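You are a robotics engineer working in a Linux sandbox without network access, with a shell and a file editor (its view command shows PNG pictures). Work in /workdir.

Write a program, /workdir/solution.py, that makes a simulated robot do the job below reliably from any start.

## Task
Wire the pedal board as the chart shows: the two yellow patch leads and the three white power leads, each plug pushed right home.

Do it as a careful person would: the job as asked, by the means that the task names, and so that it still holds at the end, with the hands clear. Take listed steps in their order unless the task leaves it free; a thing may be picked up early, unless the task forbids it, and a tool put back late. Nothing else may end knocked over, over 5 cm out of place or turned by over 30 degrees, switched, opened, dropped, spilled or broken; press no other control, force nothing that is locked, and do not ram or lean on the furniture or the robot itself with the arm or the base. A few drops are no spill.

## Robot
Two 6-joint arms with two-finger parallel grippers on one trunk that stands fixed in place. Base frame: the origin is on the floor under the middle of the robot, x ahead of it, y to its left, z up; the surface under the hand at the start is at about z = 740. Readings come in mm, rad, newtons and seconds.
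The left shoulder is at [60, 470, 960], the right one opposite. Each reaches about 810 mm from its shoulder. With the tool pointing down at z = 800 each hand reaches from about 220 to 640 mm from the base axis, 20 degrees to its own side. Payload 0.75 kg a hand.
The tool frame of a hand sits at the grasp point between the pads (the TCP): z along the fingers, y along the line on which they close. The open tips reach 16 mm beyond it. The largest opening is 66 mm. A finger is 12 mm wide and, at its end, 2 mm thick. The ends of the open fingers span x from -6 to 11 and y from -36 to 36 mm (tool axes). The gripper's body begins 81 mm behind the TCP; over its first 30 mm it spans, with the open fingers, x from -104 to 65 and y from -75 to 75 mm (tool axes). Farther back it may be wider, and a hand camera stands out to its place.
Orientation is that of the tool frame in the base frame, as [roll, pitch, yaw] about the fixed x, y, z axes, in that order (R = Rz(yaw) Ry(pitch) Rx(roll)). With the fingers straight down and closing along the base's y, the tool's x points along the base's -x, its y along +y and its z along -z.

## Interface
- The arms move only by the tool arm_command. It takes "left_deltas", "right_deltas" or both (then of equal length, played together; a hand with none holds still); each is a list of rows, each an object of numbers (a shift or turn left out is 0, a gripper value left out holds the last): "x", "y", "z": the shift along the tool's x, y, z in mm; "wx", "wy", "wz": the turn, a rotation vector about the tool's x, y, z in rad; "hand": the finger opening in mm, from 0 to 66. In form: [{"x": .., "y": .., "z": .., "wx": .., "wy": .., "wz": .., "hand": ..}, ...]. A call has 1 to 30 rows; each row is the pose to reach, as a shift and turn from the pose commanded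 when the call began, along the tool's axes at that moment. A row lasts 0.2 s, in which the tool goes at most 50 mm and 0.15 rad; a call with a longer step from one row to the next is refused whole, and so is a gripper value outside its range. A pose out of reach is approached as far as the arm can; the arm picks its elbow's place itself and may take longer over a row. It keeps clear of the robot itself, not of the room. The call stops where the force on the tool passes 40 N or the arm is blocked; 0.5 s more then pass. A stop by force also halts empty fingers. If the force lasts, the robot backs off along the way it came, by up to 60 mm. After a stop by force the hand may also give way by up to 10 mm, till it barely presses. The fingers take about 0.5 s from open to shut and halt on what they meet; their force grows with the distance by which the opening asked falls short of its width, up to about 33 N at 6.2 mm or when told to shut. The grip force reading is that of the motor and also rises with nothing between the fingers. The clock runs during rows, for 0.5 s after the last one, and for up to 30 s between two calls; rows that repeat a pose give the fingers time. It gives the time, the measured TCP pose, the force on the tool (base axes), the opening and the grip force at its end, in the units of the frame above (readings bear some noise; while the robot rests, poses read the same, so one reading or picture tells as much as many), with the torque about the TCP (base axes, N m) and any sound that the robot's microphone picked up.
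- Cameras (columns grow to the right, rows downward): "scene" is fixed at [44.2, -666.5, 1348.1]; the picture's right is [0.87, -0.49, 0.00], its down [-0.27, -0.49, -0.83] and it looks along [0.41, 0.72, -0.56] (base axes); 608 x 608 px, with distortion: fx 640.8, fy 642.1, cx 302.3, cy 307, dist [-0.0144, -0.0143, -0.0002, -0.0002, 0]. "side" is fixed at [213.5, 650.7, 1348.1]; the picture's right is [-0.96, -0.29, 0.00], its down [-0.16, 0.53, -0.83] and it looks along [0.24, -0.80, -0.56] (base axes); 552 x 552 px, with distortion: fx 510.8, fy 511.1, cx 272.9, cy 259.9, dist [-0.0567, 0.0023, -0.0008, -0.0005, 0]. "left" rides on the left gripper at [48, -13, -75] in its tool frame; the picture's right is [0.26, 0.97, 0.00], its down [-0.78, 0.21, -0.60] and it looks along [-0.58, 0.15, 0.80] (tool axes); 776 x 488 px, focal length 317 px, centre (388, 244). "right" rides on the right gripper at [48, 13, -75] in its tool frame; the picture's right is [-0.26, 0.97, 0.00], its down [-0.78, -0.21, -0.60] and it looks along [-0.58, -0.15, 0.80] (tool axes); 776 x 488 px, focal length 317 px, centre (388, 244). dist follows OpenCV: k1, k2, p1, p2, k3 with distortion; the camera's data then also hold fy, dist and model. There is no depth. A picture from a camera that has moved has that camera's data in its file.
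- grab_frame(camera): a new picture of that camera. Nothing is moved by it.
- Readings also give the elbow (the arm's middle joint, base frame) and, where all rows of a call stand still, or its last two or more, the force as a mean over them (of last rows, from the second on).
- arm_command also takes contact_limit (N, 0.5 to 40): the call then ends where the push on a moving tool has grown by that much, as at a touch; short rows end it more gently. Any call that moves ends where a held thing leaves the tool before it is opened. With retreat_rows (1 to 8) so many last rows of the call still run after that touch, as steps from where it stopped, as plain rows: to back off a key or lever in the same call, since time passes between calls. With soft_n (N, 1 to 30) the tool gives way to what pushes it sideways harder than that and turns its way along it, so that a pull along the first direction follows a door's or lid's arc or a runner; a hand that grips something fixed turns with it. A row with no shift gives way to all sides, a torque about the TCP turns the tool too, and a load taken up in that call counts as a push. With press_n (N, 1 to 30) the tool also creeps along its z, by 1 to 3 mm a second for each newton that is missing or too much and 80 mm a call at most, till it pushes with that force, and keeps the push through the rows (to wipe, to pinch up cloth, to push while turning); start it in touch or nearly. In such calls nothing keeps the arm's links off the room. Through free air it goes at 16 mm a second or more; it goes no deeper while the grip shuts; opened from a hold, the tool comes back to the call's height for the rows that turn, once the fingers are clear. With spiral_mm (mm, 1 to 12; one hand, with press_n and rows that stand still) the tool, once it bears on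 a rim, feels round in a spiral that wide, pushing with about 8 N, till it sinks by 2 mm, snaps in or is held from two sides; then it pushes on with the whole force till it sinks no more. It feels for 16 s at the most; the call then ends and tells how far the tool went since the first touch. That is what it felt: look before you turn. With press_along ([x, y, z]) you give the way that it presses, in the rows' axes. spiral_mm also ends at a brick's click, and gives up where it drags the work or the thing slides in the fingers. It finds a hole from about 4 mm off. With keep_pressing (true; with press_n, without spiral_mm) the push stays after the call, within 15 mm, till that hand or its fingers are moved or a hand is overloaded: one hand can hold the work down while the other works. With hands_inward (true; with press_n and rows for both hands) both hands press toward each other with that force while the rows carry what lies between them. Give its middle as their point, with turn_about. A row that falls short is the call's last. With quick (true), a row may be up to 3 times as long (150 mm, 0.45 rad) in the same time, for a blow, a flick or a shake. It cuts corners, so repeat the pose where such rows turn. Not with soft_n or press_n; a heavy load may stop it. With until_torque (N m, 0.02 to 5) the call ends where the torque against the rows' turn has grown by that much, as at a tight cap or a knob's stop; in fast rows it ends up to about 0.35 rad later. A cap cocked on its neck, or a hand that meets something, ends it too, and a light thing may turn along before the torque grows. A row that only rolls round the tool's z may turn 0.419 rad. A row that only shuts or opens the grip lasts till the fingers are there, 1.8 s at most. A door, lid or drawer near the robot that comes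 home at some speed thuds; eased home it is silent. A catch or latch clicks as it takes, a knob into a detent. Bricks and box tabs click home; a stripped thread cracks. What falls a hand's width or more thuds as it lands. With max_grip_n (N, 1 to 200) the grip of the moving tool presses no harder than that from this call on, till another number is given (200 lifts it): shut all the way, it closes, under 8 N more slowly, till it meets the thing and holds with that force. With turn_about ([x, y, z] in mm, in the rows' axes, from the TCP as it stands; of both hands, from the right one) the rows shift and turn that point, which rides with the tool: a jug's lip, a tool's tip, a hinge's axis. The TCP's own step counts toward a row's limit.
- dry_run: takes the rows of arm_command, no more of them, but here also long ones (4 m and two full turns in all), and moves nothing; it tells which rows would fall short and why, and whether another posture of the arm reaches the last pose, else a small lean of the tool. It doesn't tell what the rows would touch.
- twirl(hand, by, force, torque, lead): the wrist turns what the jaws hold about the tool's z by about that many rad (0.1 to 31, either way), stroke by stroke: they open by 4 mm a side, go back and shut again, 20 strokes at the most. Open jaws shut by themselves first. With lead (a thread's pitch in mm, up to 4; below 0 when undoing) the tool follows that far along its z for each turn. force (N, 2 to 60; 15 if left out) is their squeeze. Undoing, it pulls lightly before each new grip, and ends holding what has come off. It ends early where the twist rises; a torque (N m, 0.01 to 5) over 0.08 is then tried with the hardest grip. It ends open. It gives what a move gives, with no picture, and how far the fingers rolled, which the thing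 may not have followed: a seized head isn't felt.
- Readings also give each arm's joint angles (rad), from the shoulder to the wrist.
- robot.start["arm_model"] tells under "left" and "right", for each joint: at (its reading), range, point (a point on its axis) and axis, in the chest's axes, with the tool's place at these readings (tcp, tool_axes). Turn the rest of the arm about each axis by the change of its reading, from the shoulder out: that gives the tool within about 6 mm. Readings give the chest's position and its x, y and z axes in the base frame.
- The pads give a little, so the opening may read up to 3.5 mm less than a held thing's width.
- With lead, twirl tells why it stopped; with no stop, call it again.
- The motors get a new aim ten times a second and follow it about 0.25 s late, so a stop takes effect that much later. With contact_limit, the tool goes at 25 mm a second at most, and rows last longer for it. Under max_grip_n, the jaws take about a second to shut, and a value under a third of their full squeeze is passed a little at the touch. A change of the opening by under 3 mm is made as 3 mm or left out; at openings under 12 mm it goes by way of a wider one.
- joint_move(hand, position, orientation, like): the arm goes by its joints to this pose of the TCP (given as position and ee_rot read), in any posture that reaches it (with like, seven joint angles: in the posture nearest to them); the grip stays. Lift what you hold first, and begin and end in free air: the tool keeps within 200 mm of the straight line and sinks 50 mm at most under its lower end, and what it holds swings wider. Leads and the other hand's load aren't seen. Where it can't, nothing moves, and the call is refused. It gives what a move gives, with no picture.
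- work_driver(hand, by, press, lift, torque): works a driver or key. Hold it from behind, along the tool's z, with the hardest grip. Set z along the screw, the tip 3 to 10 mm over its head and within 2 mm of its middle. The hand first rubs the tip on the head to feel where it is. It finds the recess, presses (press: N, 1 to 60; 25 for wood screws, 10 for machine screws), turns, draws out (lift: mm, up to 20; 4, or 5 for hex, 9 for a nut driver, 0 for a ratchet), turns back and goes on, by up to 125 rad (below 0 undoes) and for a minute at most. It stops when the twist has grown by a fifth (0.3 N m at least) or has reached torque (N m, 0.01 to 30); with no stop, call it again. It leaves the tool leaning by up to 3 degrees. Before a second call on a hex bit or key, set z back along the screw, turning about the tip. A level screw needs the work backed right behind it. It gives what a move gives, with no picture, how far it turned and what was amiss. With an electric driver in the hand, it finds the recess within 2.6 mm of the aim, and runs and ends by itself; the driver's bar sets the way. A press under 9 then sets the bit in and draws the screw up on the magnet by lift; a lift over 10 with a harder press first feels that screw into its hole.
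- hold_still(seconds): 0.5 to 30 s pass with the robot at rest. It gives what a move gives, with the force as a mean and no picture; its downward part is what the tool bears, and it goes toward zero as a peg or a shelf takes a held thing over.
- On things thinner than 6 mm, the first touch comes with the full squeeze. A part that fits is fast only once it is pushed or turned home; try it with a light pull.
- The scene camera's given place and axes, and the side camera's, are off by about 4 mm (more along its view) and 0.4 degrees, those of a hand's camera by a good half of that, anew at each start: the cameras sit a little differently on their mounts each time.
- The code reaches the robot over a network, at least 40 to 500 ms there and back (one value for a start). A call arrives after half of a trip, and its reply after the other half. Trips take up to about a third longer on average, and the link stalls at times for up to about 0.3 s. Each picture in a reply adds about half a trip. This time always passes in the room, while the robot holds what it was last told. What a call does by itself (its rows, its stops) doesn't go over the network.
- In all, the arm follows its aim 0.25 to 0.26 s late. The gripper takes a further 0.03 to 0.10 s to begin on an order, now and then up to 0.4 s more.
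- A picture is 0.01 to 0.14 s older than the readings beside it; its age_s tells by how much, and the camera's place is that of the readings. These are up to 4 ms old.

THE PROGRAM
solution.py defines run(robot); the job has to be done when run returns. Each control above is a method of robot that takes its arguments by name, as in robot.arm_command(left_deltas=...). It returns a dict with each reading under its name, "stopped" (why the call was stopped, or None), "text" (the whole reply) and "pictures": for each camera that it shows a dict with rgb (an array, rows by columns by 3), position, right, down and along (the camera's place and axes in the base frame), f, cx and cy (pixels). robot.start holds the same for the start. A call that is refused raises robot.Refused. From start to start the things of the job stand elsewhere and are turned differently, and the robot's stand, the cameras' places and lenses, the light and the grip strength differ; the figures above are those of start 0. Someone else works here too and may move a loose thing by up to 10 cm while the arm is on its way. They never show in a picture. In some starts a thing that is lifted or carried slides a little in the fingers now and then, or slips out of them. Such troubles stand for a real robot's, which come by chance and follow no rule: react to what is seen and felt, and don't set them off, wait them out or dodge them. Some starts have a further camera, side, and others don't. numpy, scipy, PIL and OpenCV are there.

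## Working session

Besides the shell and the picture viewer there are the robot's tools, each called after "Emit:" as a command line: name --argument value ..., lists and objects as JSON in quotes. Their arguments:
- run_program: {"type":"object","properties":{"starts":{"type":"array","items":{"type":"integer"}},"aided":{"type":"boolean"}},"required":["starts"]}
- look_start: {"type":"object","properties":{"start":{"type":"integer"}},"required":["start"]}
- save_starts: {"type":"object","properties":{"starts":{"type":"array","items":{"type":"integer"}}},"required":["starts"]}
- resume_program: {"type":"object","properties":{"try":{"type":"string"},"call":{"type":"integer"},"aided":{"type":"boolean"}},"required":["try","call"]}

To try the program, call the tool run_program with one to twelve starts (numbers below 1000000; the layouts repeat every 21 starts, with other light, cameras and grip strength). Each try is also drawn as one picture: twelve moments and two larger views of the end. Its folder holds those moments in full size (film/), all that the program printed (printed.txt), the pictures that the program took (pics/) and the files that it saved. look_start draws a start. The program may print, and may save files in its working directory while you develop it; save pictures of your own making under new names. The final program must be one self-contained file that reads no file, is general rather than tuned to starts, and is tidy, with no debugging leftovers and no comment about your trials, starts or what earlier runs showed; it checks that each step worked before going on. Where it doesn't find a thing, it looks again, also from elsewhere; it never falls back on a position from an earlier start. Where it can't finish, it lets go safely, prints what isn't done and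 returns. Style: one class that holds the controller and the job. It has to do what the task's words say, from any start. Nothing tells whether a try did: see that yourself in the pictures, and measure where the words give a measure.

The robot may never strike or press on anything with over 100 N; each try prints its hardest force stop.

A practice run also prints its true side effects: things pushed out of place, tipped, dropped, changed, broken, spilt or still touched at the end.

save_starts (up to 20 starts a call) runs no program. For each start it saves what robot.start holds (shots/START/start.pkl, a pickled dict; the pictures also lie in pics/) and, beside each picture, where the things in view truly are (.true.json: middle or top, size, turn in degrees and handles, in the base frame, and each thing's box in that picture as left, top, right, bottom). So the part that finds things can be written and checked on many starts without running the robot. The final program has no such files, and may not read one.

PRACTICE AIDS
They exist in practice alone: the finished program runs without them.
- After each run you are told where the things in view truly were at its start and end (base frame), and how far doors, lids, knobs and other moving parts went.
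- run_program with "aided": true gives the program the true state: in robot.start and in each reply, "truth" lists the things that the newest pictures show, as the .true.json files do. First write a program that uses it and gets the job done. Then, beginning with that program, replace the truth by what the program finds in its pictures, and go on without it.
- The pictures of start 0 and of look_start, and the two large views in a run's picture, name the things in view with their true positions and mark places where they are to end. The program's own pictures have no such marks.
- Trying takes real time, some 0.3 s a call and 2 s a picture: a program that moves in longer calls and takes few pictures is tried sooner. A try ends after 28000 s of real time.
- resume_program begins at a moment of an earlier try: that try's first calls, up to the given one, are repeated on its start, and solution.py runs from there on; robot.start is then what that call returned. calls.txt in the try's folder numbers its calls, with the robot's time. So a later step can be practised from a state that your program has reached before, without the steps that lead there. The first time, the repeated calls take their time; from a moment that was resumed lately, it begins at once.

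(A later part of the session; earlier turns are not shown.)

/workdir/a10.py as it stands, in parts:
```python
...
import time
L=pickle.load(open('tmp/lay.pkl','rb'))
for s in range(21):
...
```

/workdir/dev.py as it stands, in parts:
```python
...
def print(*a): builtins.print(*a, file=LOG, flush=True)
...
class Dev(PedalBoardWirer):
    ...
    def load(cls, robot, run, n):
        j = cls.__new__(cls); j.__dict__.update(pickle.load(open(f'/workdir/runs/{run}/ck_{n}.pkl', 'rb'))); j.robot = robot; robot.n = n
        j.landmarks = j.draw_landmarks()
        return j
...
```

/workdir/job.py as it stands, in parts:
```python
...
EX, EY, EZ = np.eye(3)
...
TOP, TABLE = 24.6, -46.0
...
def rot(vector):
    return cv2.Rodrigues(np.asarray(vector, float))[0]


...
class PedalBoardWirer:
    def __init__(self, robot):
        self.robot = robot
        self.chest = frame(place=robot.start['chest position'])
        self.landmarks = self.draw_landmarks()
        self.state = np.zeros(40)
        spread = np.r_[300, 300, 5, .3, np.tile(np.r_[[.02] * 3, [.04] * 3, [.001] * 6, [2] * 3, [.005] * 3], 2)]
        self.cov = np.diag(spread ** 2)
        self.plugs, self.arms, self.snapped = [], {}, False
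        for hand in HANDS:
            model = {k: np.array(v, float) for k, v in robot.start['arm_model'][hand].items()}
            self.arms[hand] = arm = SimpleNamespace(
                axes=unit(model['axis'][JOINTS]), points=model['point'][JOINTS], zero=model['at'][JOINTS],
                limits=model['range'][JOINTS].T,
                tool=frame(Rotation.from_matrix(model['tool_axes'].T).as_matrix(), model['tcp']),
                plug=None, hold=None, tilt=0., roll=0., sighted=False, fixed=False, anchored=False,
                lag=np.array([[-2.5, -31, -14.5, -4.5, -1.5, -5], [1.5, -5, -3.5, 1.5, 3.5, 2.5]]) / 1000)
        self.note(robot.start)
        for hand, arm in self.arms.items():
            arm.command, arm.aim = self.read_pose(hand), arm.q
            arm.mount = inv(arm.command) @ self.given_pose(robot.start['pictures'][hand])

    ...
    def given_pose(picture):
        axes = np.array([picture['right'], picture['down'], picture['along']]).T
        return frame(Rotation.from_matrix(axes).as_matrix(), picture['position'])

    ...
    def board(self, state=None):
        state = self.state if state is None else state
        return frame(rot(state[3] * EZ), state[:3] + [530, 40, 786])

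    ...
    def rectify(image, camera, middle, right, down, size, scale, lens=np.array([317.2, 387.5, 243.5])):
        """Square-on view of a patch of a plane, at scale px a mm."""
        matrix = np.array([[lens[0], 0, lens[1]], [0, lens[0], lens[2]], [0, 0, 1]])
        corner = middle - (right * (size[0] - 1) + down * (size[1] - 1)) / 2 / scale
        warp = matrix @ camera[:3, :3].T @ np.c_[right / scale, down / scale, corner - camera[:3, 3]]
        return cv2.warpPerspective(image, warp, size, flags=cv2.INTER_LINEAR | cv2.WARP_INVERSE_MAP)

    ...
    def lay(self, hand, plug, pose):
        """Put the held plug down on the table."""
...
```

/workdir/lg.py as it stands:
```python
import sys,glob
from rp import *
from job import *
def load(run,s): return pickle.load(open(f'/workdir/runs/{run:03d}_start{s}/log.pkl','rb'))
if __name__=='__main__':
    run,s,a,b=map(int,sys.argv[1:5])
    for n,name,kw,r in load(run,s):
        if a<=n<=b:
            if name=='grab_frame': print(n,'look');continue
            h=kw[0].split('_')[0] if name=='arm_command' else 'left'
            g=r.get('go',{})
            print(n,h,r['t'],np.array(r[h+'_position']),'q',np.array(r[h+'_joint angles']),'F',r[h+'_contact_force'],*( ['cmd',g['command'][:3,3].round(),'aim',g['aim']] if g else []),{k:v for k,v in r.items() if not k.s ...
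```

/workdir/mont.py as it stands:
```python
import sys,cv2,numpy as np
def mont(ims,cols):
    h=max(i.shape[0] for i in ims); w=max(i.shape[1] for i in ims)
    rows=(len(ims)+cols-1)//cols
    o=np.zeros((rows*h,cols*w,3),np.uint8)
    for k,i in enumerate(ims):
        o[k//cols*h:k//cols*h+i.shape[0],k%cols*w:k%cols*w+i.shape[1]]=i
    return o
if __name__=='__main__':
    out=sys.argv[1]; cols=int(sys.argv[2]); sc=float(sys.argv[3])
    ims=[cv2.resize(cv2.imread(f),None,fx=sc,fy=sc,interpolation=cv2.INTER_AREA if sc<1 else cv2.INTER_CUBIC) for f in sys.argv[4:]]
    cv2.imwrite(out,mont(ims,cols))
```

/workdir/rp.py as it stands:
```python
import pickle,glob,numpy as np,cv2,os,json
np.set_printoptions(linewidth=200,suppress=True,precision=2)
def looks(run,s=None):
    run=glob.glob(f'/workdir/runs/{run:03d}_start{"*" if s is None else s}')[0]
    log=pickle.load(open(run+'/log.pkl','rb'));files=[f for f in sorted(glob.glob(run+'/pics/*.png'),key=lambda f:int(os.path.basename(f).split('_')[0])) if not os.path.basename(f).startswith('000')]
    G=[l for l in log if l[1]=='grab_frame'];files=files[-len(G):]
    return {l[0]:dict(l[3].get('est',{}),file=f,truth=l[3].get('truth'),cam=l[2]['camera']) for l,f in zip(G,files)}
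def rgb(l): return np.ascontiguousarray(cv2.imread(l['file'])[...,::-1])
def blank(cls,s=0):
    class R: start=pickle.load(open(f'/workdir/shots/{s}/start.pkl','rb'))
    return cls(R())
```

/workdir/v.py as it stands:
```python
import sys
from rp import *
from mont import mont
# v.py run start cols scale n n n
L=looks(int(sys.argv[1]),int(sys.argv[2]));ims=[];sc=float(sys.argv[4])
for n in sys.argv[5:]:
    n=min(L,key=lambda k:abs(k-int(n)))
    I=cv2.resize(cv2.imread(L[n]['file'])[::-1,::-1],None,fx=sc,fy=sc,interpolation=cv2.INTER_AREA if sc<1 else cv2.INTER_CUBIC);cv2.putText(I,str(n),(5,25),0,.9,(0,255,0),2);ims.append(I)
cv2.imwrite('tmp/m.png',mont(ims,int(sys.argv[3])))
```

View /workdir/tmp/m.png

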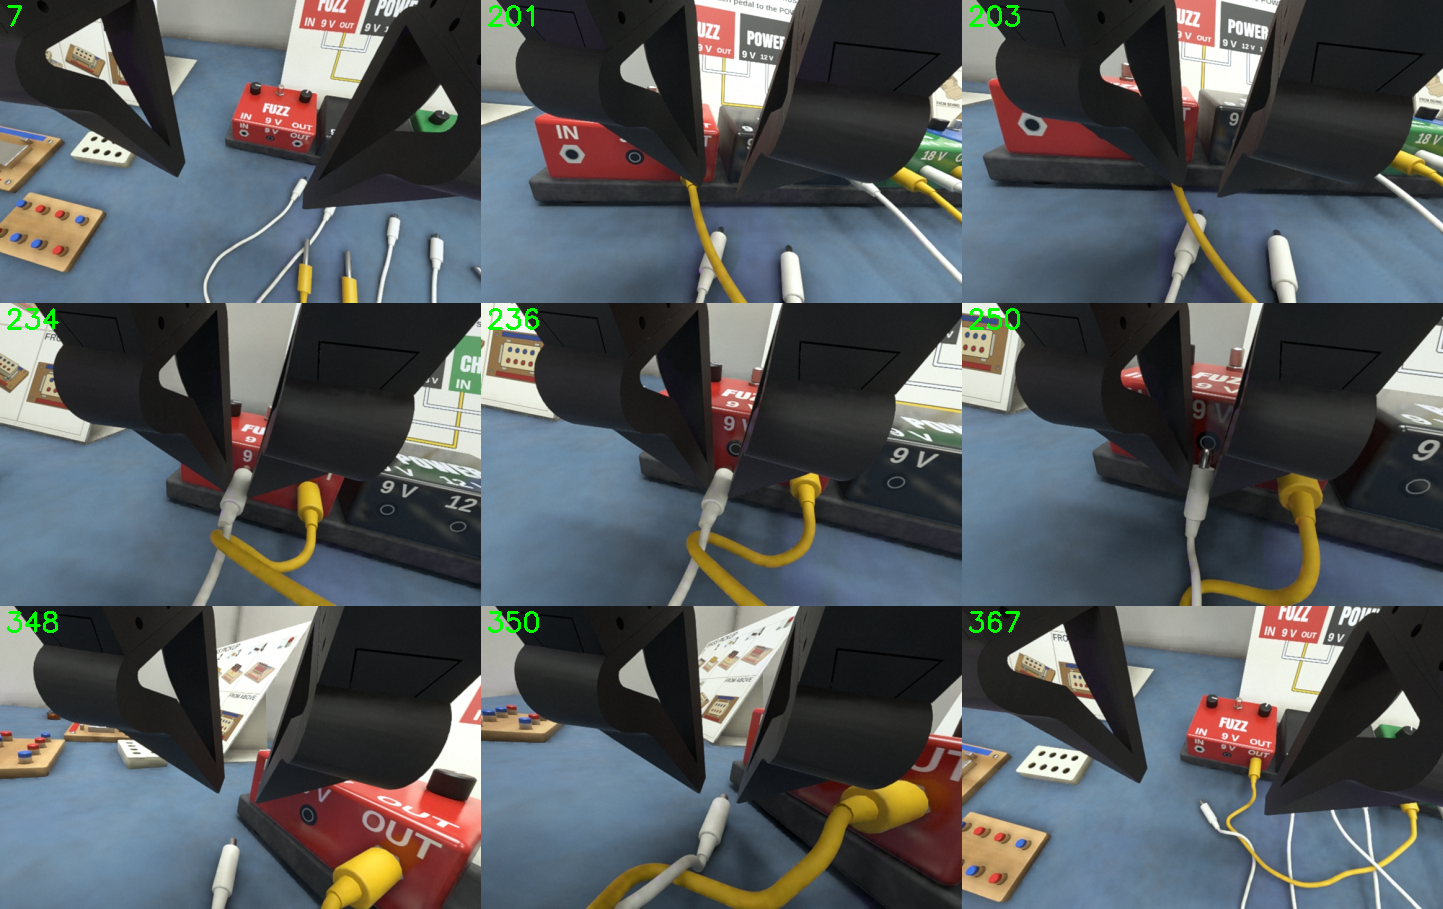

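```bash
cd /workdir && cat > c1.py <<'EOF'
# top-down mosaics of the start state from the scene camera / hand cameras with predicted courses
import sys
from rp import *
from job import *
from mont import mont
L=pickle.load(open('tmp/lay.pkl','rb'));ims=[]
for s in map(int,sys.argv[1:]):
    st=pickle.load(open(f'shots/{s}/start.pkl','rb'));j=blank(PedalBoardWirer,s);B,P=L[s];R=rot(EZ*np.radians(B[2]))[:2,:2]
    j.state[:4]=[B[0]-530,B[1]-40,0,np.radians(B[2])]
    p=st['pictures']['scene'];cam=inv(j.board())@j.given_pose(p)
    V=j.rectify(p['rgb'],cam,np.array([-130,0,TABLE+2]),-EY,-EX,(720,330),1.,np.array([p['f'],p['cx'],p['cy']]))[...,::-1].copy()
    cv2.putText(V,str(s),(5,25),0,.9,(0,255,0),2);ims.append(V)
cv2.imwrite('tmp/m.png',mont(ims,2))
EOF
python3 c1.py 3 6 11 12 17 18 20 13
```

```text
(no output)
```

View /workdir/tmp/m.png

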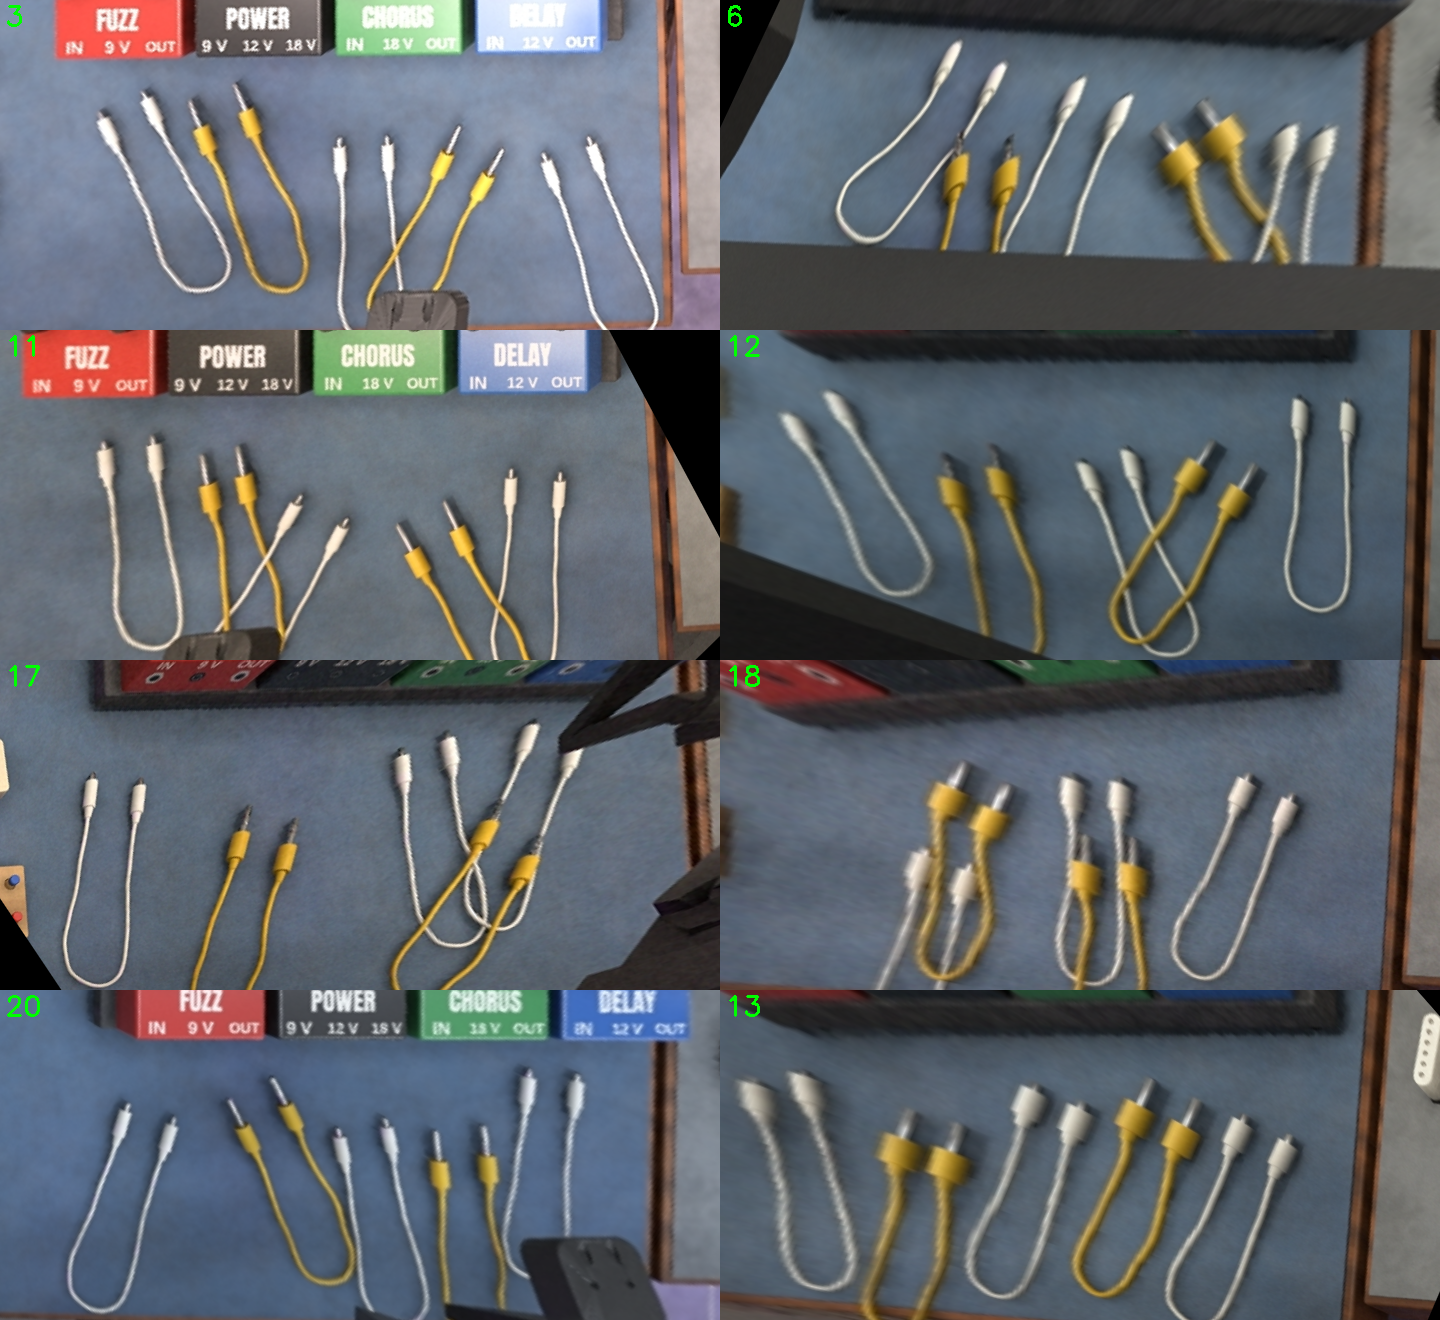

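```bash
cd /workdir && python3 lg.py 21 17 296 305 | cut -c1-250; for s in 4 16 18; do echo == $s; grep -vE '^    look|^      ' runs/021_start$s/log.txt | grep -B9 -A9 -E '^! SETBACK' | cut -c1-190; done; grep -A50 -B3 '^RESEAT' runs/021_start16/log.txt | grep -v '^    look' | cut -c1-150
```

```text
296 right 449.2 [444.6   9.3 762.9] q [ 1.    0.87  0.    1.41 -1.    0.38  1.36] F [2.5, 1.5, 7.3] {}
297 right 450.6 [427.4  -8.6 778.7] q [ 1.01  0.77  0.    1.56 -1.2   0.37  1.61] F [9.5, 6.6, 0.5] cmd [413.   3. 787.] aim [ 1.04  0.75  1.57 -1.17  0.36  1.58] {}
298 right 453.4 [443.2 -87.2 827.8] q [ 0.98  0.62  0.    1.64 -0.99  0.67  1.74] F [3.2, 10.4, -0.6] cmd [ 456. -106.  826.] aim [ 0.94  0.62  1.65 -0.99  0.69  1.71] {}
299 look
300 right 455.1 [443.  -87.7 827. ] q [ 0.98  0.62  0.    1.64 -0.99  0.67  1.74] F [2.8, 10.4, -0.1] cmd [ 456. -106.  826.] aim [ 0.94  0.62  1.65 -0.99  0.69  1.71] {}
301 right 457.1 [419.9 -95.3 777.1] q [ 0.97  0.64  0.    1.83 -1.4   0.45  1.99] F [-2.1, 4.0, 6.5] cmd [ 431. -113.  771.] aim [ 0.93  0.65  1.83 -1.38  0.45  1.97] {}
302 right 458.9 [416.7 -98.8 762.9] q [ 0.97  0.67  0.    1.84 -1.43  0.45  2.02] F [-3.7, 3.7, 9.2] cmd [ 429. -119.  757.] aim [ 0.93  0.68  1.84 -1.42  0.45  2.02] {}
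303 right 461.2 [416.6 -97.2 763.7] q [ 0.97  0.67  0.    1.83 -1.43  0.45  2.02] F [-0.5, -1.3, 0.3] {}
304 right 463.0 [ 428.6 -122.3  840.5] q [ 0.92  0.45  0.    1.91 -1.22  0.45  1.74] F [0.0, 1.3, -2.4] {}
305 left 463.9 [322.3 402.1 983.9] q [ 0.24 -0.24  0.    2.09  0.02  1.31  0.23] F [0.0, -0.6, -0.3] {}
== 4
     fit white [18.1 -0.2 -13.2] [0.1 1.3] 0.8
 PUSH True snap True n 8 max 16 roll 0 q [0.75 0.60 1.78 -1.14 0.46 1.55] 130 [9.7 0.1 0.4] [0.2 -0.1] F [-5.5 2.4 4.6] w 9.6 25.0
  loose y[-142 108 6]>155 y[-137 60 5]>-25 w[-47 -203 22]>65 w[-28 -248 21]>-195 w[-123 211 333]>195 w[-145 168 333]>105
WIRE 132 CHORUS IN -25.0 real 594
 PICK 132 left tilt 40 at [-137 60 5]
     fit yellow [-137.6 60.8 -40.0] [5.2 0.0] 0.91
     fit yellow [-138.0 60.9 -39.9] [5.0 -0.1] 1.0
   picked -0.7 139 [-155.6 59.1 -29.1]  F [-0.3 -0.7 1.8] w 12.6 24.8
     fit yellow [19.1 0.1 -10.1] [0.2 4.3] 0.43
! SETBACK 142 ['advance', 'wire', 'wire', 'see_hold']
Setback: the plug sits badly in the fingers
 LAY 143 [-70.0 100.0 -39.0 -0.0 0.0]
     seen y[-92 179 24]1.00/162 y[-70 104 6]1.00/158 | gaps y-155:-0.9 w25:-0.3
  loose y[-92 179 24]>155 y[-70 104 6]>-25 w[-47 -203 22]>65 w[-28 -248 21]>-195 w[-123 211 333]>195 w[-145 168 333]>105
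WIRE 149 FUZZ OUT 155.0 real 675
 PICK 149 left tilt 40 at [-92 179 24]
     fit yellow [-90.7 179.5 -39.9] [24.1 0.9] 1.0
     fit yellow [-91.4 179.4 -39.9] [24.0 0.2] 0.95
   picked -0.6 156 [-106.2 173.6 -29.0]  F [0.5 -0.2 5.0] w 12.6 24.4
== 16
   picked 0.3 88 [-121.8 30.3 -27.9]  F [-1.2 1.3 4.0] w 12.8 24.6
     fit yellow [12.1 -0.3 -10.5] [-0.1 -0.1] 0.55
     fit yellow [12.7 -0.2 -10.5] [-0.4 1.5] 0.66
 PUSH True snap True n 14 max 22 roll 0 q [0.66 0.79 1.27 -0.19 0.87 0.80] 110 [31.2 -0.1 0.2] [0.2 -0.0] F [-9.0 5.5 4.2] w 12.8 25.0
  loose y[-86 -107 353]>-105 y[-91 -155 349]>-155 w[-38 -72 348]>-65 w[-90 -215 339]>65 w[-109 -259 336]>-195 w[-55 245 352]>195 w[-62 198 351]>105
WIRE 112 CHORUS 18 V -65.0 real 599
 PICK 112 left tilt 40 at [-38 -72 348]
     fit white [-37.8 -72.4 -40.5] [348.2 0.0] 0.0
   picked 54.3 114 [-55.2 -65.9 25.9]  F [-0.6 1.6 1.0] w 18.9 0.0
! SETBACK 114 ['advance', 'wire', 'wire', 'pick', 'pick']
Setback: the plug is not where it was
     seen w[-9 -99 340]0.95/157 w[-63 198 351]0.95/123 w[-55 246 -8]0.95/108 w[-10 44 183]0.61/124 | gaps y-25:-0.3 w25:1.7
     seen w[-90 -215 339]0.98/175 w[-109 -259 335]0.98/167 | gaps y-25:-0.3 w25:1.7
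  loose y[-86 -107 353]>-105 y[-91 -155 349]>-155 w[-9 -99 340]>-65 w[-90 -215 339]>65 w[-109 -259 335]>-195 w[-55 246 -8]>195 w[-63 198 351]>105
WIRE 121 CHORUS 18 V -65.0 real 661
 PICK 121 left tilt 30 at [-9 -99 340]
     fit white [-9.1 -99.3 -39.9] [340.4 0.6] 0.95
     fit white [-9.2 -99.2 -40.0] [340.3 0.3] 0.95
   picked 0.5 129 [-22.4 -95.1 -27.5]  F [-2.6 1.3 3.3] w 9.8 25.0
== 18
     fit yellow [15.0 0.0 -11.5] [-0.0 1.0] 0.8
     fit yellow [15.1 0.1 -11.5] [-0.1 1.3] 0.82
 PUSH True snap True n 12 max 19 roll 0 q [0.69 0.93 1.00 -0.24 1.03 0.96] 198 [31.6 0.0 -0.0] [0.0 -0.3] F [-5.1 5.4 1.3] w 12.4 28.1
     seen y[-82 131 39]0.98/156 | gaps y-105:-0.9 y-155:-0.4 w25:-0.1 w195:-0.1
  loose y[-82 131 39]>155 w[-89 -176 330]>65 w[-112 -218 332]>-195 w[-157 109 346]>105
WIRE 202 POWER 9 V 105.0 real 1101
 PICK 202 left tilt 40 at [-157 109 346]
     fit white [-166.4 105.1 -43.0] [312.7 -6.7] 0.25
   picked 58.0 204 [-172.9 111.1 29.6]  F [-0.0 -1.0 1.4] w 19.1 0.0
! SETBACK 204 ['advance', 'wire', 'wire', 'pick', 'pick']
Setback: the plug is not where it was
     seen w[-163 92 294]1.00/139 | gaps y-105:-0.9 y-155:-0.4 w25:-0.0 w195:-0.2
  loose y[-82 131 39]>155 w[-89 -176 330]>65 w[-112 -218 332]>-195 w[-163 92 294]>105
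WIRE 208 POWER 9 V 105.0 real 1126
 PICK 208 left tilt 20 at [-163 92 294]
     fit white [-162.7 92.8 -40.9] [294.3 -0.5] 0.98
     fit white [-163.1 93.1 -40.7] [294.5 -0.8] 1.0
   picked -0.7 215 [-168.3 106.1 -28.8]  F [0.4 -1.1 4.6] w 9.7 27.9
     fit white [15.2 -0.1 -13.1] [-0.2 1.4] 0.84
     seen | gaps y-105:-0.2 y-155:-0.0 y155:0.1 y-25:-0.1 w25:2.1 w-65:0.4 w65:0.3 w-195:0.4 w195:0.5 w105:0.4
INSPECT 319 y-105:-0.2 y-155:-0.0 y155:0.1 y-25:-0.1 w25:2.1 w-65:0.4 w65:0.3 w-195:0.4 w195:0.5 w105:0.4
RESEAT 319 POWER 18 V 2.113523302432597
 PICK 319 left tilt 40 at [-2 25 0]
     fit white [-2.2 24.7 0.7] [-0.3 0.0] 1.0
     fit white [-2.9 24.6 1.0] [-0.1 -0.0] 1.0
   picked -1.0 326 [-20.9 25.0 12.1]  F [0.1 0.6 1.6] w 9.5 25.2
     fit white [18.3 -0.4 -11.7] [-0.3 -0.3] 0.95
      at   327 [6.1 -0.2 0.4] [-0.2 -0.1] F [0.1 0.6 1.6] w 9.5 25.2
      F 13 328 [7.7 -0.8 0.0] [-0.5 -0.2] F [-9.1 -0.9 -2.2] w 9.5 25.1
      F 16 329 [8.4 -1.1 -0.2] [0.0 -0.1] F [-21.4 3.1 5.2] w 9.5 24.7
      F 19 330 [8.5 -1.2 -0.4] [0.1 -0.3] F [-29.0 4.9 7.8] w 9.5 25.3
      F 22 331 [8.8 -1.4 -0.4] [0.1 -0.2] F [-31.8 3.4 8.8] w 9.3 25.0
      F  0 332 [7.9 -1.1 0.2] [0.5 -0.0] F [-11.9 5.3 9.4] w 9.3 25.2
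 PUSH True snap False n 5 max 22 roll 0 q [0.67 0.63 1.75 -1.13 0.47 1.71] 332 [7.9 -1.1 0.2] [0.5 -0.0] F [-11.9 5.3 9.4] w 9.3 25.2
     fit white [18.7 -0.2 -11.6] [0.1 0.6] 0.93
      at   333 [8.3 -0.4 0.4] [1.0 0.8] F [-11.9 5.2 9.4] w 9.3 25.2
      F 13 334 [9.0 -0.6 -0.7] [0.2 0.1] F [-21.7 4.9 9.7] w 9.3 24.8
      F 16 335 [9.0 -0.6 -1.0] [0.3 -0.2] F [-24.8 4.4 9.8] w 9.3 24.9
      F 19 336 [9.2 -0.8 -1.2] [0.5 -0.3] F [-28.5 4.8 10.3] w 9.3 25.1
      F 22 337 [9.3 -0.7 -1.2] [0.5 -0.3] F [-33.5 4.7 7.7] w 9.3 25.4
      F  0 338 [8.8 -0.2 -0.5] [0.8 0.1] F [-11.5 4.5 6.5] w 9.3 25.6
 PUSH True snap False n 5 max 22 roll 0 q [0.66 0.63 1.74 -1.09 0.46 1.66] 338 [8.8 -0.2 -0.5] [0.8 0.1] F [-11.5 4.5 6.5] w 9.3 25.6
 FAST 338 False
! TEXT 339 heard: pop
     fit white [18.9 -0.1 -11.1] [0.1 2.4] 0.91
      at   344 [-0.2 -0.8 -0.2] [0.1 0.0] F [-8.6 5.0 6.5] w 9.3 25.4
      F  4 345 [1.6 -0.5 0.2] [-0.0 0.1] F [-6.2 0.4 1.2] w 9.3 24.7
      F  7 346 [2.4 -0.6 -0.1] [-0.2 0.1] F [-8.8 2.2 0.7] w 9.3 25.1
      F 10 347 [4.1 -0.6 0.1] [-0.2 0.1] F [-10.2 0.8 -0.4] w 9.3 25.1
      F 13 SNAP 348 [8.3 -0.6 0.1] [-0.2 0.0] F [-10.1 -1.1 -1.9] w 9.3 25.5
      F 13 SNAP 349 [9.7 -0.8 -0.1] [-0.1 -0.1] F [-18.0 3.0 2.9] w 9.3 25.6
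      F  0 SNAP 350 [9.3 -0.6 0.1] [-0.1 0.0] F [-8.9 4.7 4.9] w 9.3 25.1
 PUSH True snap True n 6 max 13 roll 0 q [0.65 0.63 1.73 -0.97 0.47 1.52] 350 [9.3 -0.6 0.1] [-0.1 0.0] F [-8.9 4.7 4.9] w 9.3 25.1
     seen | gaps y-155:-0.0 w-195:0.5
     seen | gaps y-105:-0.1 y-155:-0.0 y-25:0.1 w-65:0.3 w-195:0.5
     seen | gaps y-105:-0.1 y-155:-0.0 y-25:0.1 w25:0.4 w-65:0.3 w65:0.4 w-195:0.5 w105:0.2
     seen | gaps y-105:-0.1 y-155:-0.0 y155:0.1 y-25:0.1 w25:0.4 w-65:0.3 w65:0.4 w-195:0.5 w195:0.3 w105:0.2
INSPECT 362 y-105:-0.1 y-155:-0.0 y155:0.1 y-25:0.1 w25:0.4 w-65:0.3 w65:0.4 w-195:0.5 w195:0.3 w105:0.2
END real 1902 calls 363
```

```bash
cd /workdir && awk '/^WIRE .* POWER 18 V/{p=1} /^WIRE 112/{p=0} p' runs/021_start16/log.txt | grep -v '^    look' | cut -c1-170 | head -48; python3 v.py 21 16 3 0.62 77 80 82 84 91 93; cp tmp/m.png tmp/m1.png; python3 - <<'EOF'
import cv2,numpy as np,glob
from mont import mont
ims=[cv2.imread(f) for f in ['runs/021_start4/fit142.jpg','runs/021_start16/fit091.jpg','runs/021_start16/fit093.jpg']]
cv2.imwrite('tmp/m.png',np.vstack([cv2.imread('tmp/m1.png')[:,:1320],mont(ims,3)[:,:1320]]))
EOF
```

```text
WIRE 51 POWER 18 V 25.0 real 235
 PICK 51 left tilt 40 at [-41 -19 2]
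     fit white [-40.2 -20.3 -40.1] [0.8 0.6] 0.91
     fit white [-40.7 -20.2 -40.2] [1.0 0.1] 1.0
   picked 0.4 58 [-58.4 -20.2 -28.0]  F [-2.5 1.4 4.4] w 9.8 25.3
     fit white [17.1 -0.8 -9.3] [-0.3 1.7] 0.73
     fit white [18.3 -0.0 -10.5] [0.3 1.0] 0.73
      at   66 [-0.1 -0.6 -0.7] [0.1 -0.1] F [-2.2 2.5 2.4] w 9.8 24.8
      F  4 67 [1.0 0.3 -0.4] [0.4 0.2] F [-4.7 0.9 0.9] w 9.8 25.2
      F  7 68 [2.3 0.1 -0.4] [-0.2 0.1] F [-5.8 -0.3 1.7] w 9.8 24.8
      F 10 69 [4.0 -0.3 -0.5] [-0.1 0.2] F [-9.0 1.2 0.8] w 9.8 24.7
      F 13 70 [5.3 -0.5 -0.4] [-0.1 0.0] F [-13.2 1.1 1.5] w 9.8 25.3
      F 16 SNAP 71 [8.7 0.0 -0.3] [-0.1 0.2] F [-10.4 -1.7 -1.4] w 9.8 24.7
      F 16 SNAP 72 [10.0 -0.3 -0.7] [-0.2 0.2] F [-16.2 0.7 1.0] w 9.8 24.4
      F  0 SNAP 73 [9.7 0.0 -0.4] [0.3 0.1] F [-5.5 3.1 3.5] w 9.8 24.5
 PUSH True snap True n 7 max 16 roll 0 q [0.66 0.63 1.74 -1.07 0.45 1.62] 73 [9.7 0.0 -0.4] [0.3 0.1] F [-5.5 3.1 3.5] w 9.8 24.5
     seen w[-38 -72 348]1.00/140 w[-55 245 352]0.95/107 | gaps w25:0.3
     seen w[-109 -259 336]0.95/165 w[-90 -215 339]0.98/160 | gaps w25:0.3
  loose y[-86 -107 353]>-105 y[-91 -155 349]>-155 y[-117 19 304]>-25 w[-38 -72 348]>-65 w[-90 -215 339]>65 w[-109 -259 336]>-195 w[-55 245 352]>195 w[-62 198 351]>105
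WIRE 80 CHORUS IN -25.0 real 367
 PICK 80 left tilt 20 at [-117 19 304]
     fit yellow [-116.1 19.7 -39.1] [304.0 0.3] 0.82
     fit yellow [-116.1 19.3 -39.1] [304.1 -0.2] 0.82
   picked 0.3 88 [-121.8 30.3 -27.9]  F [-1.2 1.3 4.0] w 12.8 24.6
     fit yellow [12.1 -0.3 -10.5] [-0.1 -0.1] 0.55
     fit yellow [12.7 -0.2 -10.5] [-0.4 1.5] 0.66
      at   96 [-1.1 0.8 -1.3] [0.3 -0.3] F [-4.2 1.8 0.6] w 12.8 24.8
      F  4 97 [2.4 1.2 0.1] [0.0 0.2] F [-2.0 -1.0 0.5] w 12.8 25.2
      F  7 98 [2.9 0.6 0.6] [-0.4 0.3] F [-9.4 0.5 -1.2] w 12.8 24.4
      F 10 99 [5.8 0.1 0.9] [-0.6 0.3] F [-7.7 -0.1 -3.5] w 12.8 24.5
      F 10 100 [10.9 -0.1 1.6] [-0.0 0.1] F [-12.0 2.1 0.2] w 12.8 25.0
      F 10 101 [14.6 -0.5 1.1] [-0.1 -0.1] F [-11.2 1.8 0.2] w 12.8 24.9
      F 10 102 [18.0 -0.5 0.5] [-0.2 -0.2] F [-15.3 3.5 1.5] w 12.8 25.4
      F 10 103 [18.2 -0.6 0.2] [-0.1 -0.3] F [-16.9 3.8 2.0] w 12.8 24.9
      F 13 104 [19.9 -0.4 0.1] [0.2 -0.2] F [-14.7 1.3 2.0] w 12.8 25.1
      F 16 105 [20.7 -0.7 -0.0] [0.1 -0.2] F [-21.9 3.5 1.2] w 12.8 25.2
      F 19 106 [21.0 -0.8 -0.3] [0.1 -0.4] F [-21.8 2.7 0.9] w 12.7 25.1
      F 22 107 [27.0 -0.3 0.5] [-0.1 0.5] F [-13.8 -3.0 -4.6] w 12.8 25.1
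      F 22 SNAP 108 [31.5 -0.6 0.1] [-0.1 0.5] F [-19.2 -0.1 -3.3] w 12.8 25.2
      F 18 SNAP 109 [31.6 -0.7 -0.4] [-0.2 -0.2] F [-24.9 5.2 1.7] w 12.8 25.3
      F  0 SNAP 110 [31.2 -0.1 0.2] [0.2 -0.0] F [-9.0 5.5 4.2] w 12.8 25.0
 PUSH True snap True n 14 max 22 roll 0 q [0.66 0.79 1.27 -0.19 0.87 0.80] 110 [31.2 -0.1 0.2] [0.2 -0.0] F [-9.0 5.5 4.2] w 12.8 25.0
  loose y[-86 -107 353]>-105 y[-91 -155 349]>-155 w[-38 -72 348]>-65 w[-90 -215 339]>65 w[-109 -259 336]>-195 w[-55 245 352]>195 w[-62 198 351]>105
```

View /workdir/tmp/m.png

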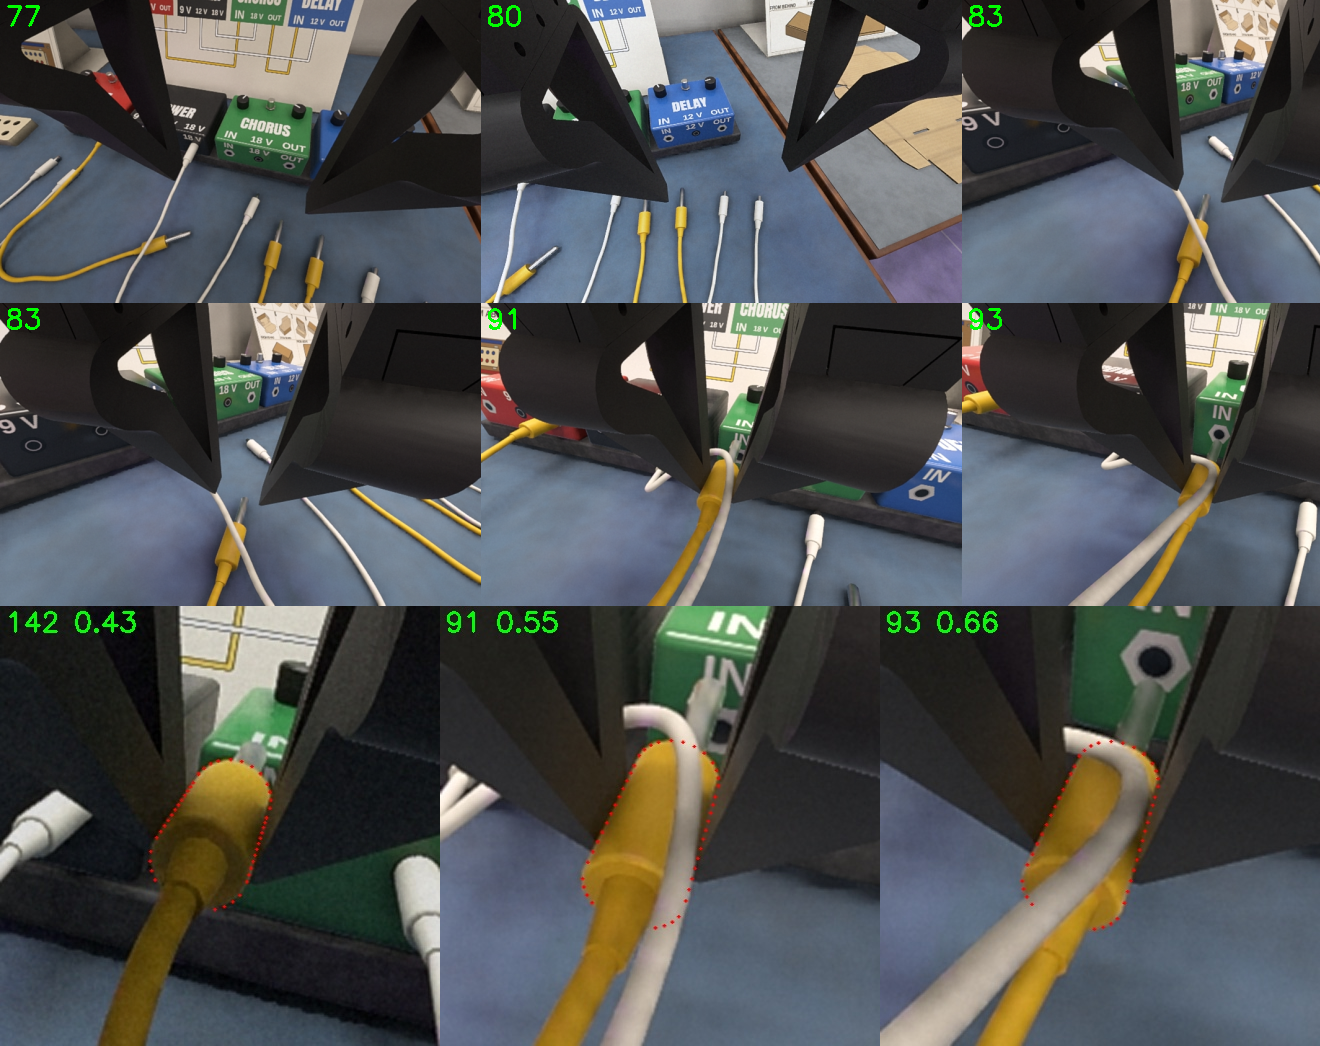

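```bash
cd /workdir && cat > p1.py <<'EOF'
import re,glob,pickle,numpy as np
np.set_printoptions(linewidth=200,suppress=True,precision=2)
PART={155:-25,-105:-155,195:105,65:-195,25:-65};PART.update({v:k for k,v in PART.items()})
D=[]
for d in sorted(glob.glob('runs/02[0-9]_start*')):
    prev=None;cur=None;bad=False
    for l in open(d+'/log.txt'):
        if l.startswith('  loose'):
            S={int(t):np.array([float(x),float(y),(float(h)+180)%360-180]) for k,x,y,h,t in re.findall(r'([wy])\[(-?\d+) (-?\d+) (-?\d+)\]>(-?\d+)(?!\?|\d)',l)}
            if prev and cur is not None and not bad and cur not in S and cur in prev and PART[cur] in prev and PART[cur] in S:
                D.append((d[5:],cur,prev[cur],prev[PART[cur]],S[PART[cur]]))
            prev=S;bad=False
        if l.startswith('WIRE'): cur=int(float(l.split(' real')[0].split()[-1]))
        if l.startswith((' LAY','! SET')): bad=True
pickle.dump(D,open('tmp/p1.pkl','wb'))
for n,t,a,b,c in D:
    s=np.sign(t-PART[t])  # mirror: the moved plug is the left one
    print(n.ljust(12),str(t).rjust(5),'move',np.array([-a[0],s*(t-a[1]),-s*a[2]]),'b rel',np.array([b[0]-a[0],s*(b[1]-a[1]),s*b[2]]),'db',np.array([c[0]-b[0],s*(c[1]-b[1]),s*(c[2]-b[2])]),'after',np.array([c[0],s*(c[1]-t),s*c[2]]))
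EOF
python3 p1.py
```

```text
020_start0    -155 move [ 68.  34. -19.] b rel [ 16. -45.  19.] db [  7. -10. -39.] after [-45. -89. -20.]
020_start0     -65 move [64. 70. -8.] b rel [  7. -48.   8.] db [  5.  -9. -31.] after [ -52. -127.  -23.]
020_start0     -25 move [ 69. 122.   3.] b rel [ -3. -48.  -4.] db [ -1.  -3. -45.] after [ -73. -173.  -49.]
020_start0     105 move [55. 85.  2.] b rel [ -2. -48.  -3.] db [  1.  -6. -23.] after [ -56. -139.  -26.]
020_start0      65 move [ 92. 273.  -6.] b rel [  5. -47.   6.] db [-10.  25. -81.] after [ -97. -295.  -75.]
020_start19   -105 move [ 67.   6. -15.] b rel [ 12. -47.  14.] db [ 17. -16. -27.] after [-38. -69. -13.]
020_start19    -65 move [33. 16. -6.] b rel [  5. -48.   5.] db [ 2. -1. -1.] after [-26. -65.   4.]
020_start19    -25 move [113.  62. -17.] b rel [ 14. -46.  17.] db [ 13. -16. -64.] after [ -86. -124.  -47.]
020_start19    105 move [77. 54. -3.] b rel [  2. -48.   3.] db [  6. -12. -28.] after [ -69. -114.  -25.]
020_start9     105 move [48. 64. 14.] b rel [-11. -47. -14.] db [ 1. -3. -5.] after [ -58. -114.  -19.]
021_start1    -155 move [100.  41.  -9.] b rel [  7. -47.   9.] db [  4. -14. -49.] after [ -89. -102.  -40.]
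021_start1     -65 move [66. 36. -4.] b rel [  3. -48.   4.] db [  4.  -8. -20.] after [-59. -92. -16.]
021_start1     -25 move [ 86.  94. -27.] b rel [ 22. -43.  27.] db [  0.  -7. -67.] after [ -64. -144.  -40.]
021_start1     105 move [102.  63. -18.] b rel [ 14. -46.  18.] db [ 11. -17. -48.] after [ -77. -126.  -30.]
021_start1      65 move [ 82. 274.  16.] b rel [-14. -46. -17.] db [-17.  15. -43.] after [-113. -305.  -60.]
021_start10   -105 move [ 89.   9. -18.] b rel [ 14. -46.  13.] db [ 19. -27. -39.] after [-56. -82. -26.]
021_start10    -65 move [100.  28.  33.] b rel [-26. -40. -33.] db [  2. -15. -12.] after [-124.  -83.  -45.]
021_start10    -25 move [129. 101.  32.] b rel [-26. -40. -33.] db [ -5.  -4. -42.] after [-160. -145.  -75.]
021_start10    105 move [65. 57.  8.] b rel [  12. -242.   82.] db [ -18.  189. -105.] after [ -71. -110.  -23.]
021_start10     65 move [160. 248. -21.] b rel [ 75. -70.   9.] db [-23.  14. -76.] after [-108. -304.  -67.]
021_start14   -105 move [106.  10.  12.] b rel [-10. -47. -12.] db [ 29. -42. -29.] after [-87. -99. -41.]
021_start14    -65 move [65. 16.  0.] b rel [  1. -48.   2.] db [ 5. -6. -9.] after [-59. -70.  -7.]
021_start14    -25 move [160.  68. -31.] b rel [ 25. -41.  32.] db [ 21. -27. -87.] after [-114. -136.  -55.]
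021_start14    105 move [144.  51. -14.] b rel [ 12. -46.  14.] db [ 12. -26. -59.] after [-120. -123.  -45.]
021_start14     65 move [160. 143. -58.] b rel [145. 524.  96.] db [ -7.   7. -90.] after [-22. 388.   6.]
021_start16    155 move [111.  80.   5.] b rel [ -4. -47.  -5.] db [ -2.  -9. -51.] after [-117. -136.  -56.]
021_start16     25 move [41. 44. -2.] b rel [  2. -49.   1.] db [  1.  -4. -13.] after [-38. -97. -12.]
021_start16   -105 move [86.  2.  7.] b rel [ -5. -48. -11.] db [ 28. -36. -18.] after [-63. -86. -29.]
021_start16     65 move [ 90. 280.  21.] b rel [-19. -44. -25.] db [-20.  24. -50.] after [-129. -300.  -75.]
021_start16    105 move [63. 93. -9.] b rel [  8. -48.   8.] db [  4.  -8. -35.] after [ -51. -149.  -27.]
021_start17     25 move [56. 61. -5.] b rel [ 16. -47.   9.] db [18.  3.  2.] after [ -22. -105.   11.]
021_start17    -25 move [144. 104. -17.] b rel [ 14. -46.  16.] db [  1. -15. -83.] after [-129. -165.  -67.]
021_start17    105 move [ 80. 120.  -7.] b rel [  6. -48.   7.] db [  1.  -9. -46.] after [ -73. -177.  -39.]
021_start17     65 move [ 28. 234.  15.] b rel [-23. -43. -21.] db [ -5.  -8. -29.] after [ -56. -285.  -50.]
021_start17   -155 move [131.  41. -59.] b rel [ 52. -73.  61.] db [ 15. -58. -87.] after [ -64. -172.  -26.]
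021_start18   -155 move [166.  98.  -6.] b rel [  5. -47.   6.] db [ 12.   3. -55.] after [-149. -142.  -49.]
021_start18     25 move [75. 26.  8.] b rel [ -8. -48.  -8.] db [  2. -14. -16.] after [-81. -88. -24.]
021_start18    195 move [138.  42.  22.] b rel [-20. -44. -24.] db [ 1.  0. 10.] after [-157.  -86.  -14.]
021_start18    -25 move [ 99. 101. -31.] b rel [ 25. -40.  31.] db [ -8. -15. -70.] after [ -82. -156.  -39.]
021_start18     65 move [ 89. 241.  30.] b rel [-23. -42. -28.] db [ -7.   4. -48.] after [-119. -279.  -76.]
021_start19    -65 move [33. 15. -7.] b rel [  6. -48.   7.] db [ 0. -1. -1.] after [-27. -64.   6.]
021_start19    -25 move [114.  62. -17.] b rel [ 14. -46.  17.] db [  7. -16. -65.] after [ -93. -124.  -48.]
021_start19    105 move [78. 54. -3.] b rel [  3. -48.   3.] db [  6. -10. -28.] after [ -69. -112.  -25.]
021_start19   -105 move [ 66.   6. -14.] b rel [ 11. -47.  14.] db [ 11. -22. -31.] after [-44. -75. -17.]
021_start19     65 move [129.  85. -58.] b rel [  60. -240.  -21.] db [-23.  22. -39.] after [ -92. -303.  -60.]
021_start3    -155 move [135.  23. -29.] b rel [ 22. -41.  25.] db [ 32. -39. -69.] after [ -81. -103.  -44.]
021_start3     -65 move [104.  35.   2.] b rel [ -2. -48.  -2.] db [  6. -18. -34.] after [-100. -101.  -36.]
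021_start3     -25 move [ 69. 137.  21.] b rel [-16. -45. -20.] db [ -8.   5. -37.] after [ -93. -177.  -57.]
021_start3     105 move [ 57. 106.  24.] b rel [-19. -44. -24.] db [ -2.  -2. -12.] after [ -78. -152.  -36.]
021_start3      65 move [124. 254. -19.] b rel [ 16. -45.  21.] db [ -6.  -2. -77.] after [-114. -301.  -56.]
021_start4    -155 move [114.   7.  37.] b rel [-28. -38. -37.] db [ 25. -57. -18.] after [-117. -102.  -55.]
021_start4     -65 move [96. 42.  0.] b rel [ -1. -48.  -0.] db [  8. -15. -30.] after [ -89. -105.  -30.]
021_start4     155 move [ 92. -24. -24.] b rel [ 22. -75.   6.] db [ 16. -24. -26.] after [-54. -75. -20.]
021_start4      65 move [125. 261. -20.] b rel [ 89. -54.  15.] db [-25.  26. -82.] after [ -61. -289.  -67.]
021_start4     105 move [145.  63. -27.] b rel [ 22. -43.  27.] db [ 19. -26. -70.] after [-104. -132.  -43.]
021_start5    -155 move [116.  18. -15.] b rel [ 12. -46.  12.] db [ 19. -22. -45.] after [-85. -86. -33.]
021_start5      25 move [68. 27.  1.] b rel [  0. -47.  -1.] db [  4.  -8. -15.] after [-64. -82. -16.]
021_start5     -25 move [114.  85. -19.] b rel [ 16. -46.  19.] db [  1. -11. -68.] after [ -97. -142.  -49.]
021_start5     105 move [101.  69. -28.] b rel [ 23. -42.  26.] db [ 11. -17. -52.] after [ -67. -128.  -26.]
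021_start5      65 move [163. 146. -45.] b rel [  36. -169.   -2.] db [-17.  18. -74.] after [-144. -297.  -76.]
021_start6    -155 move [96. 32. 34.] b rel [-26. -39. -34.] db [ 51. -42.  -4.] after [ -71. -113.  -38.]
021_start6     -65 move [ 77.  31. -17.] b rel [ 14. -46.  17.] db [  8. -12. -32.] after [-55. -89. -15.]
021_start6     -25 move [147. 101.  -1.] b rel [  0. -48.  -0.] db [ -3. -11. -73.] after [-150. -160.  -73.]
021_start6     105 move [ 50. -17. -10.] b rel [  -8. -142.  -54.] db [27. 11.  8.] after [ -31. -114.  -46.]
021_start6      65 move [ 69. 287.  29.] b rel [-13. -14.  -5.] db [ 11. -10. -66.] after [ -71. -311.  -71.]
021_start9     105 move [48. 64. 14.] b rel [-11. -47. -14.] db [ 0. -3. -7.] after [ -59. -114.  -21.]
021_start9     155 move [81. 87.  4.] b rel [ -3. -49.  -3.] db [  0.  -2. -38.] after [ -84. -138.  -41.]
021_start9      25 move [45. 60.  2.] b rel [ -1. -48.  -1.] db [  2.  -6. -19.] after [ -44. -114.  -20.]
021_start9    -105 move [120.  54. -25.] b rel [ 18. -44.  21.] db [  9. -23. -68.] after [ -93. -121.  -47.]
021_start9      65 move [159. 248. -37.] b rel [  78. -141.   -7.] db [-18. 125. -63.] after [ -99. -264.  -70.]
```

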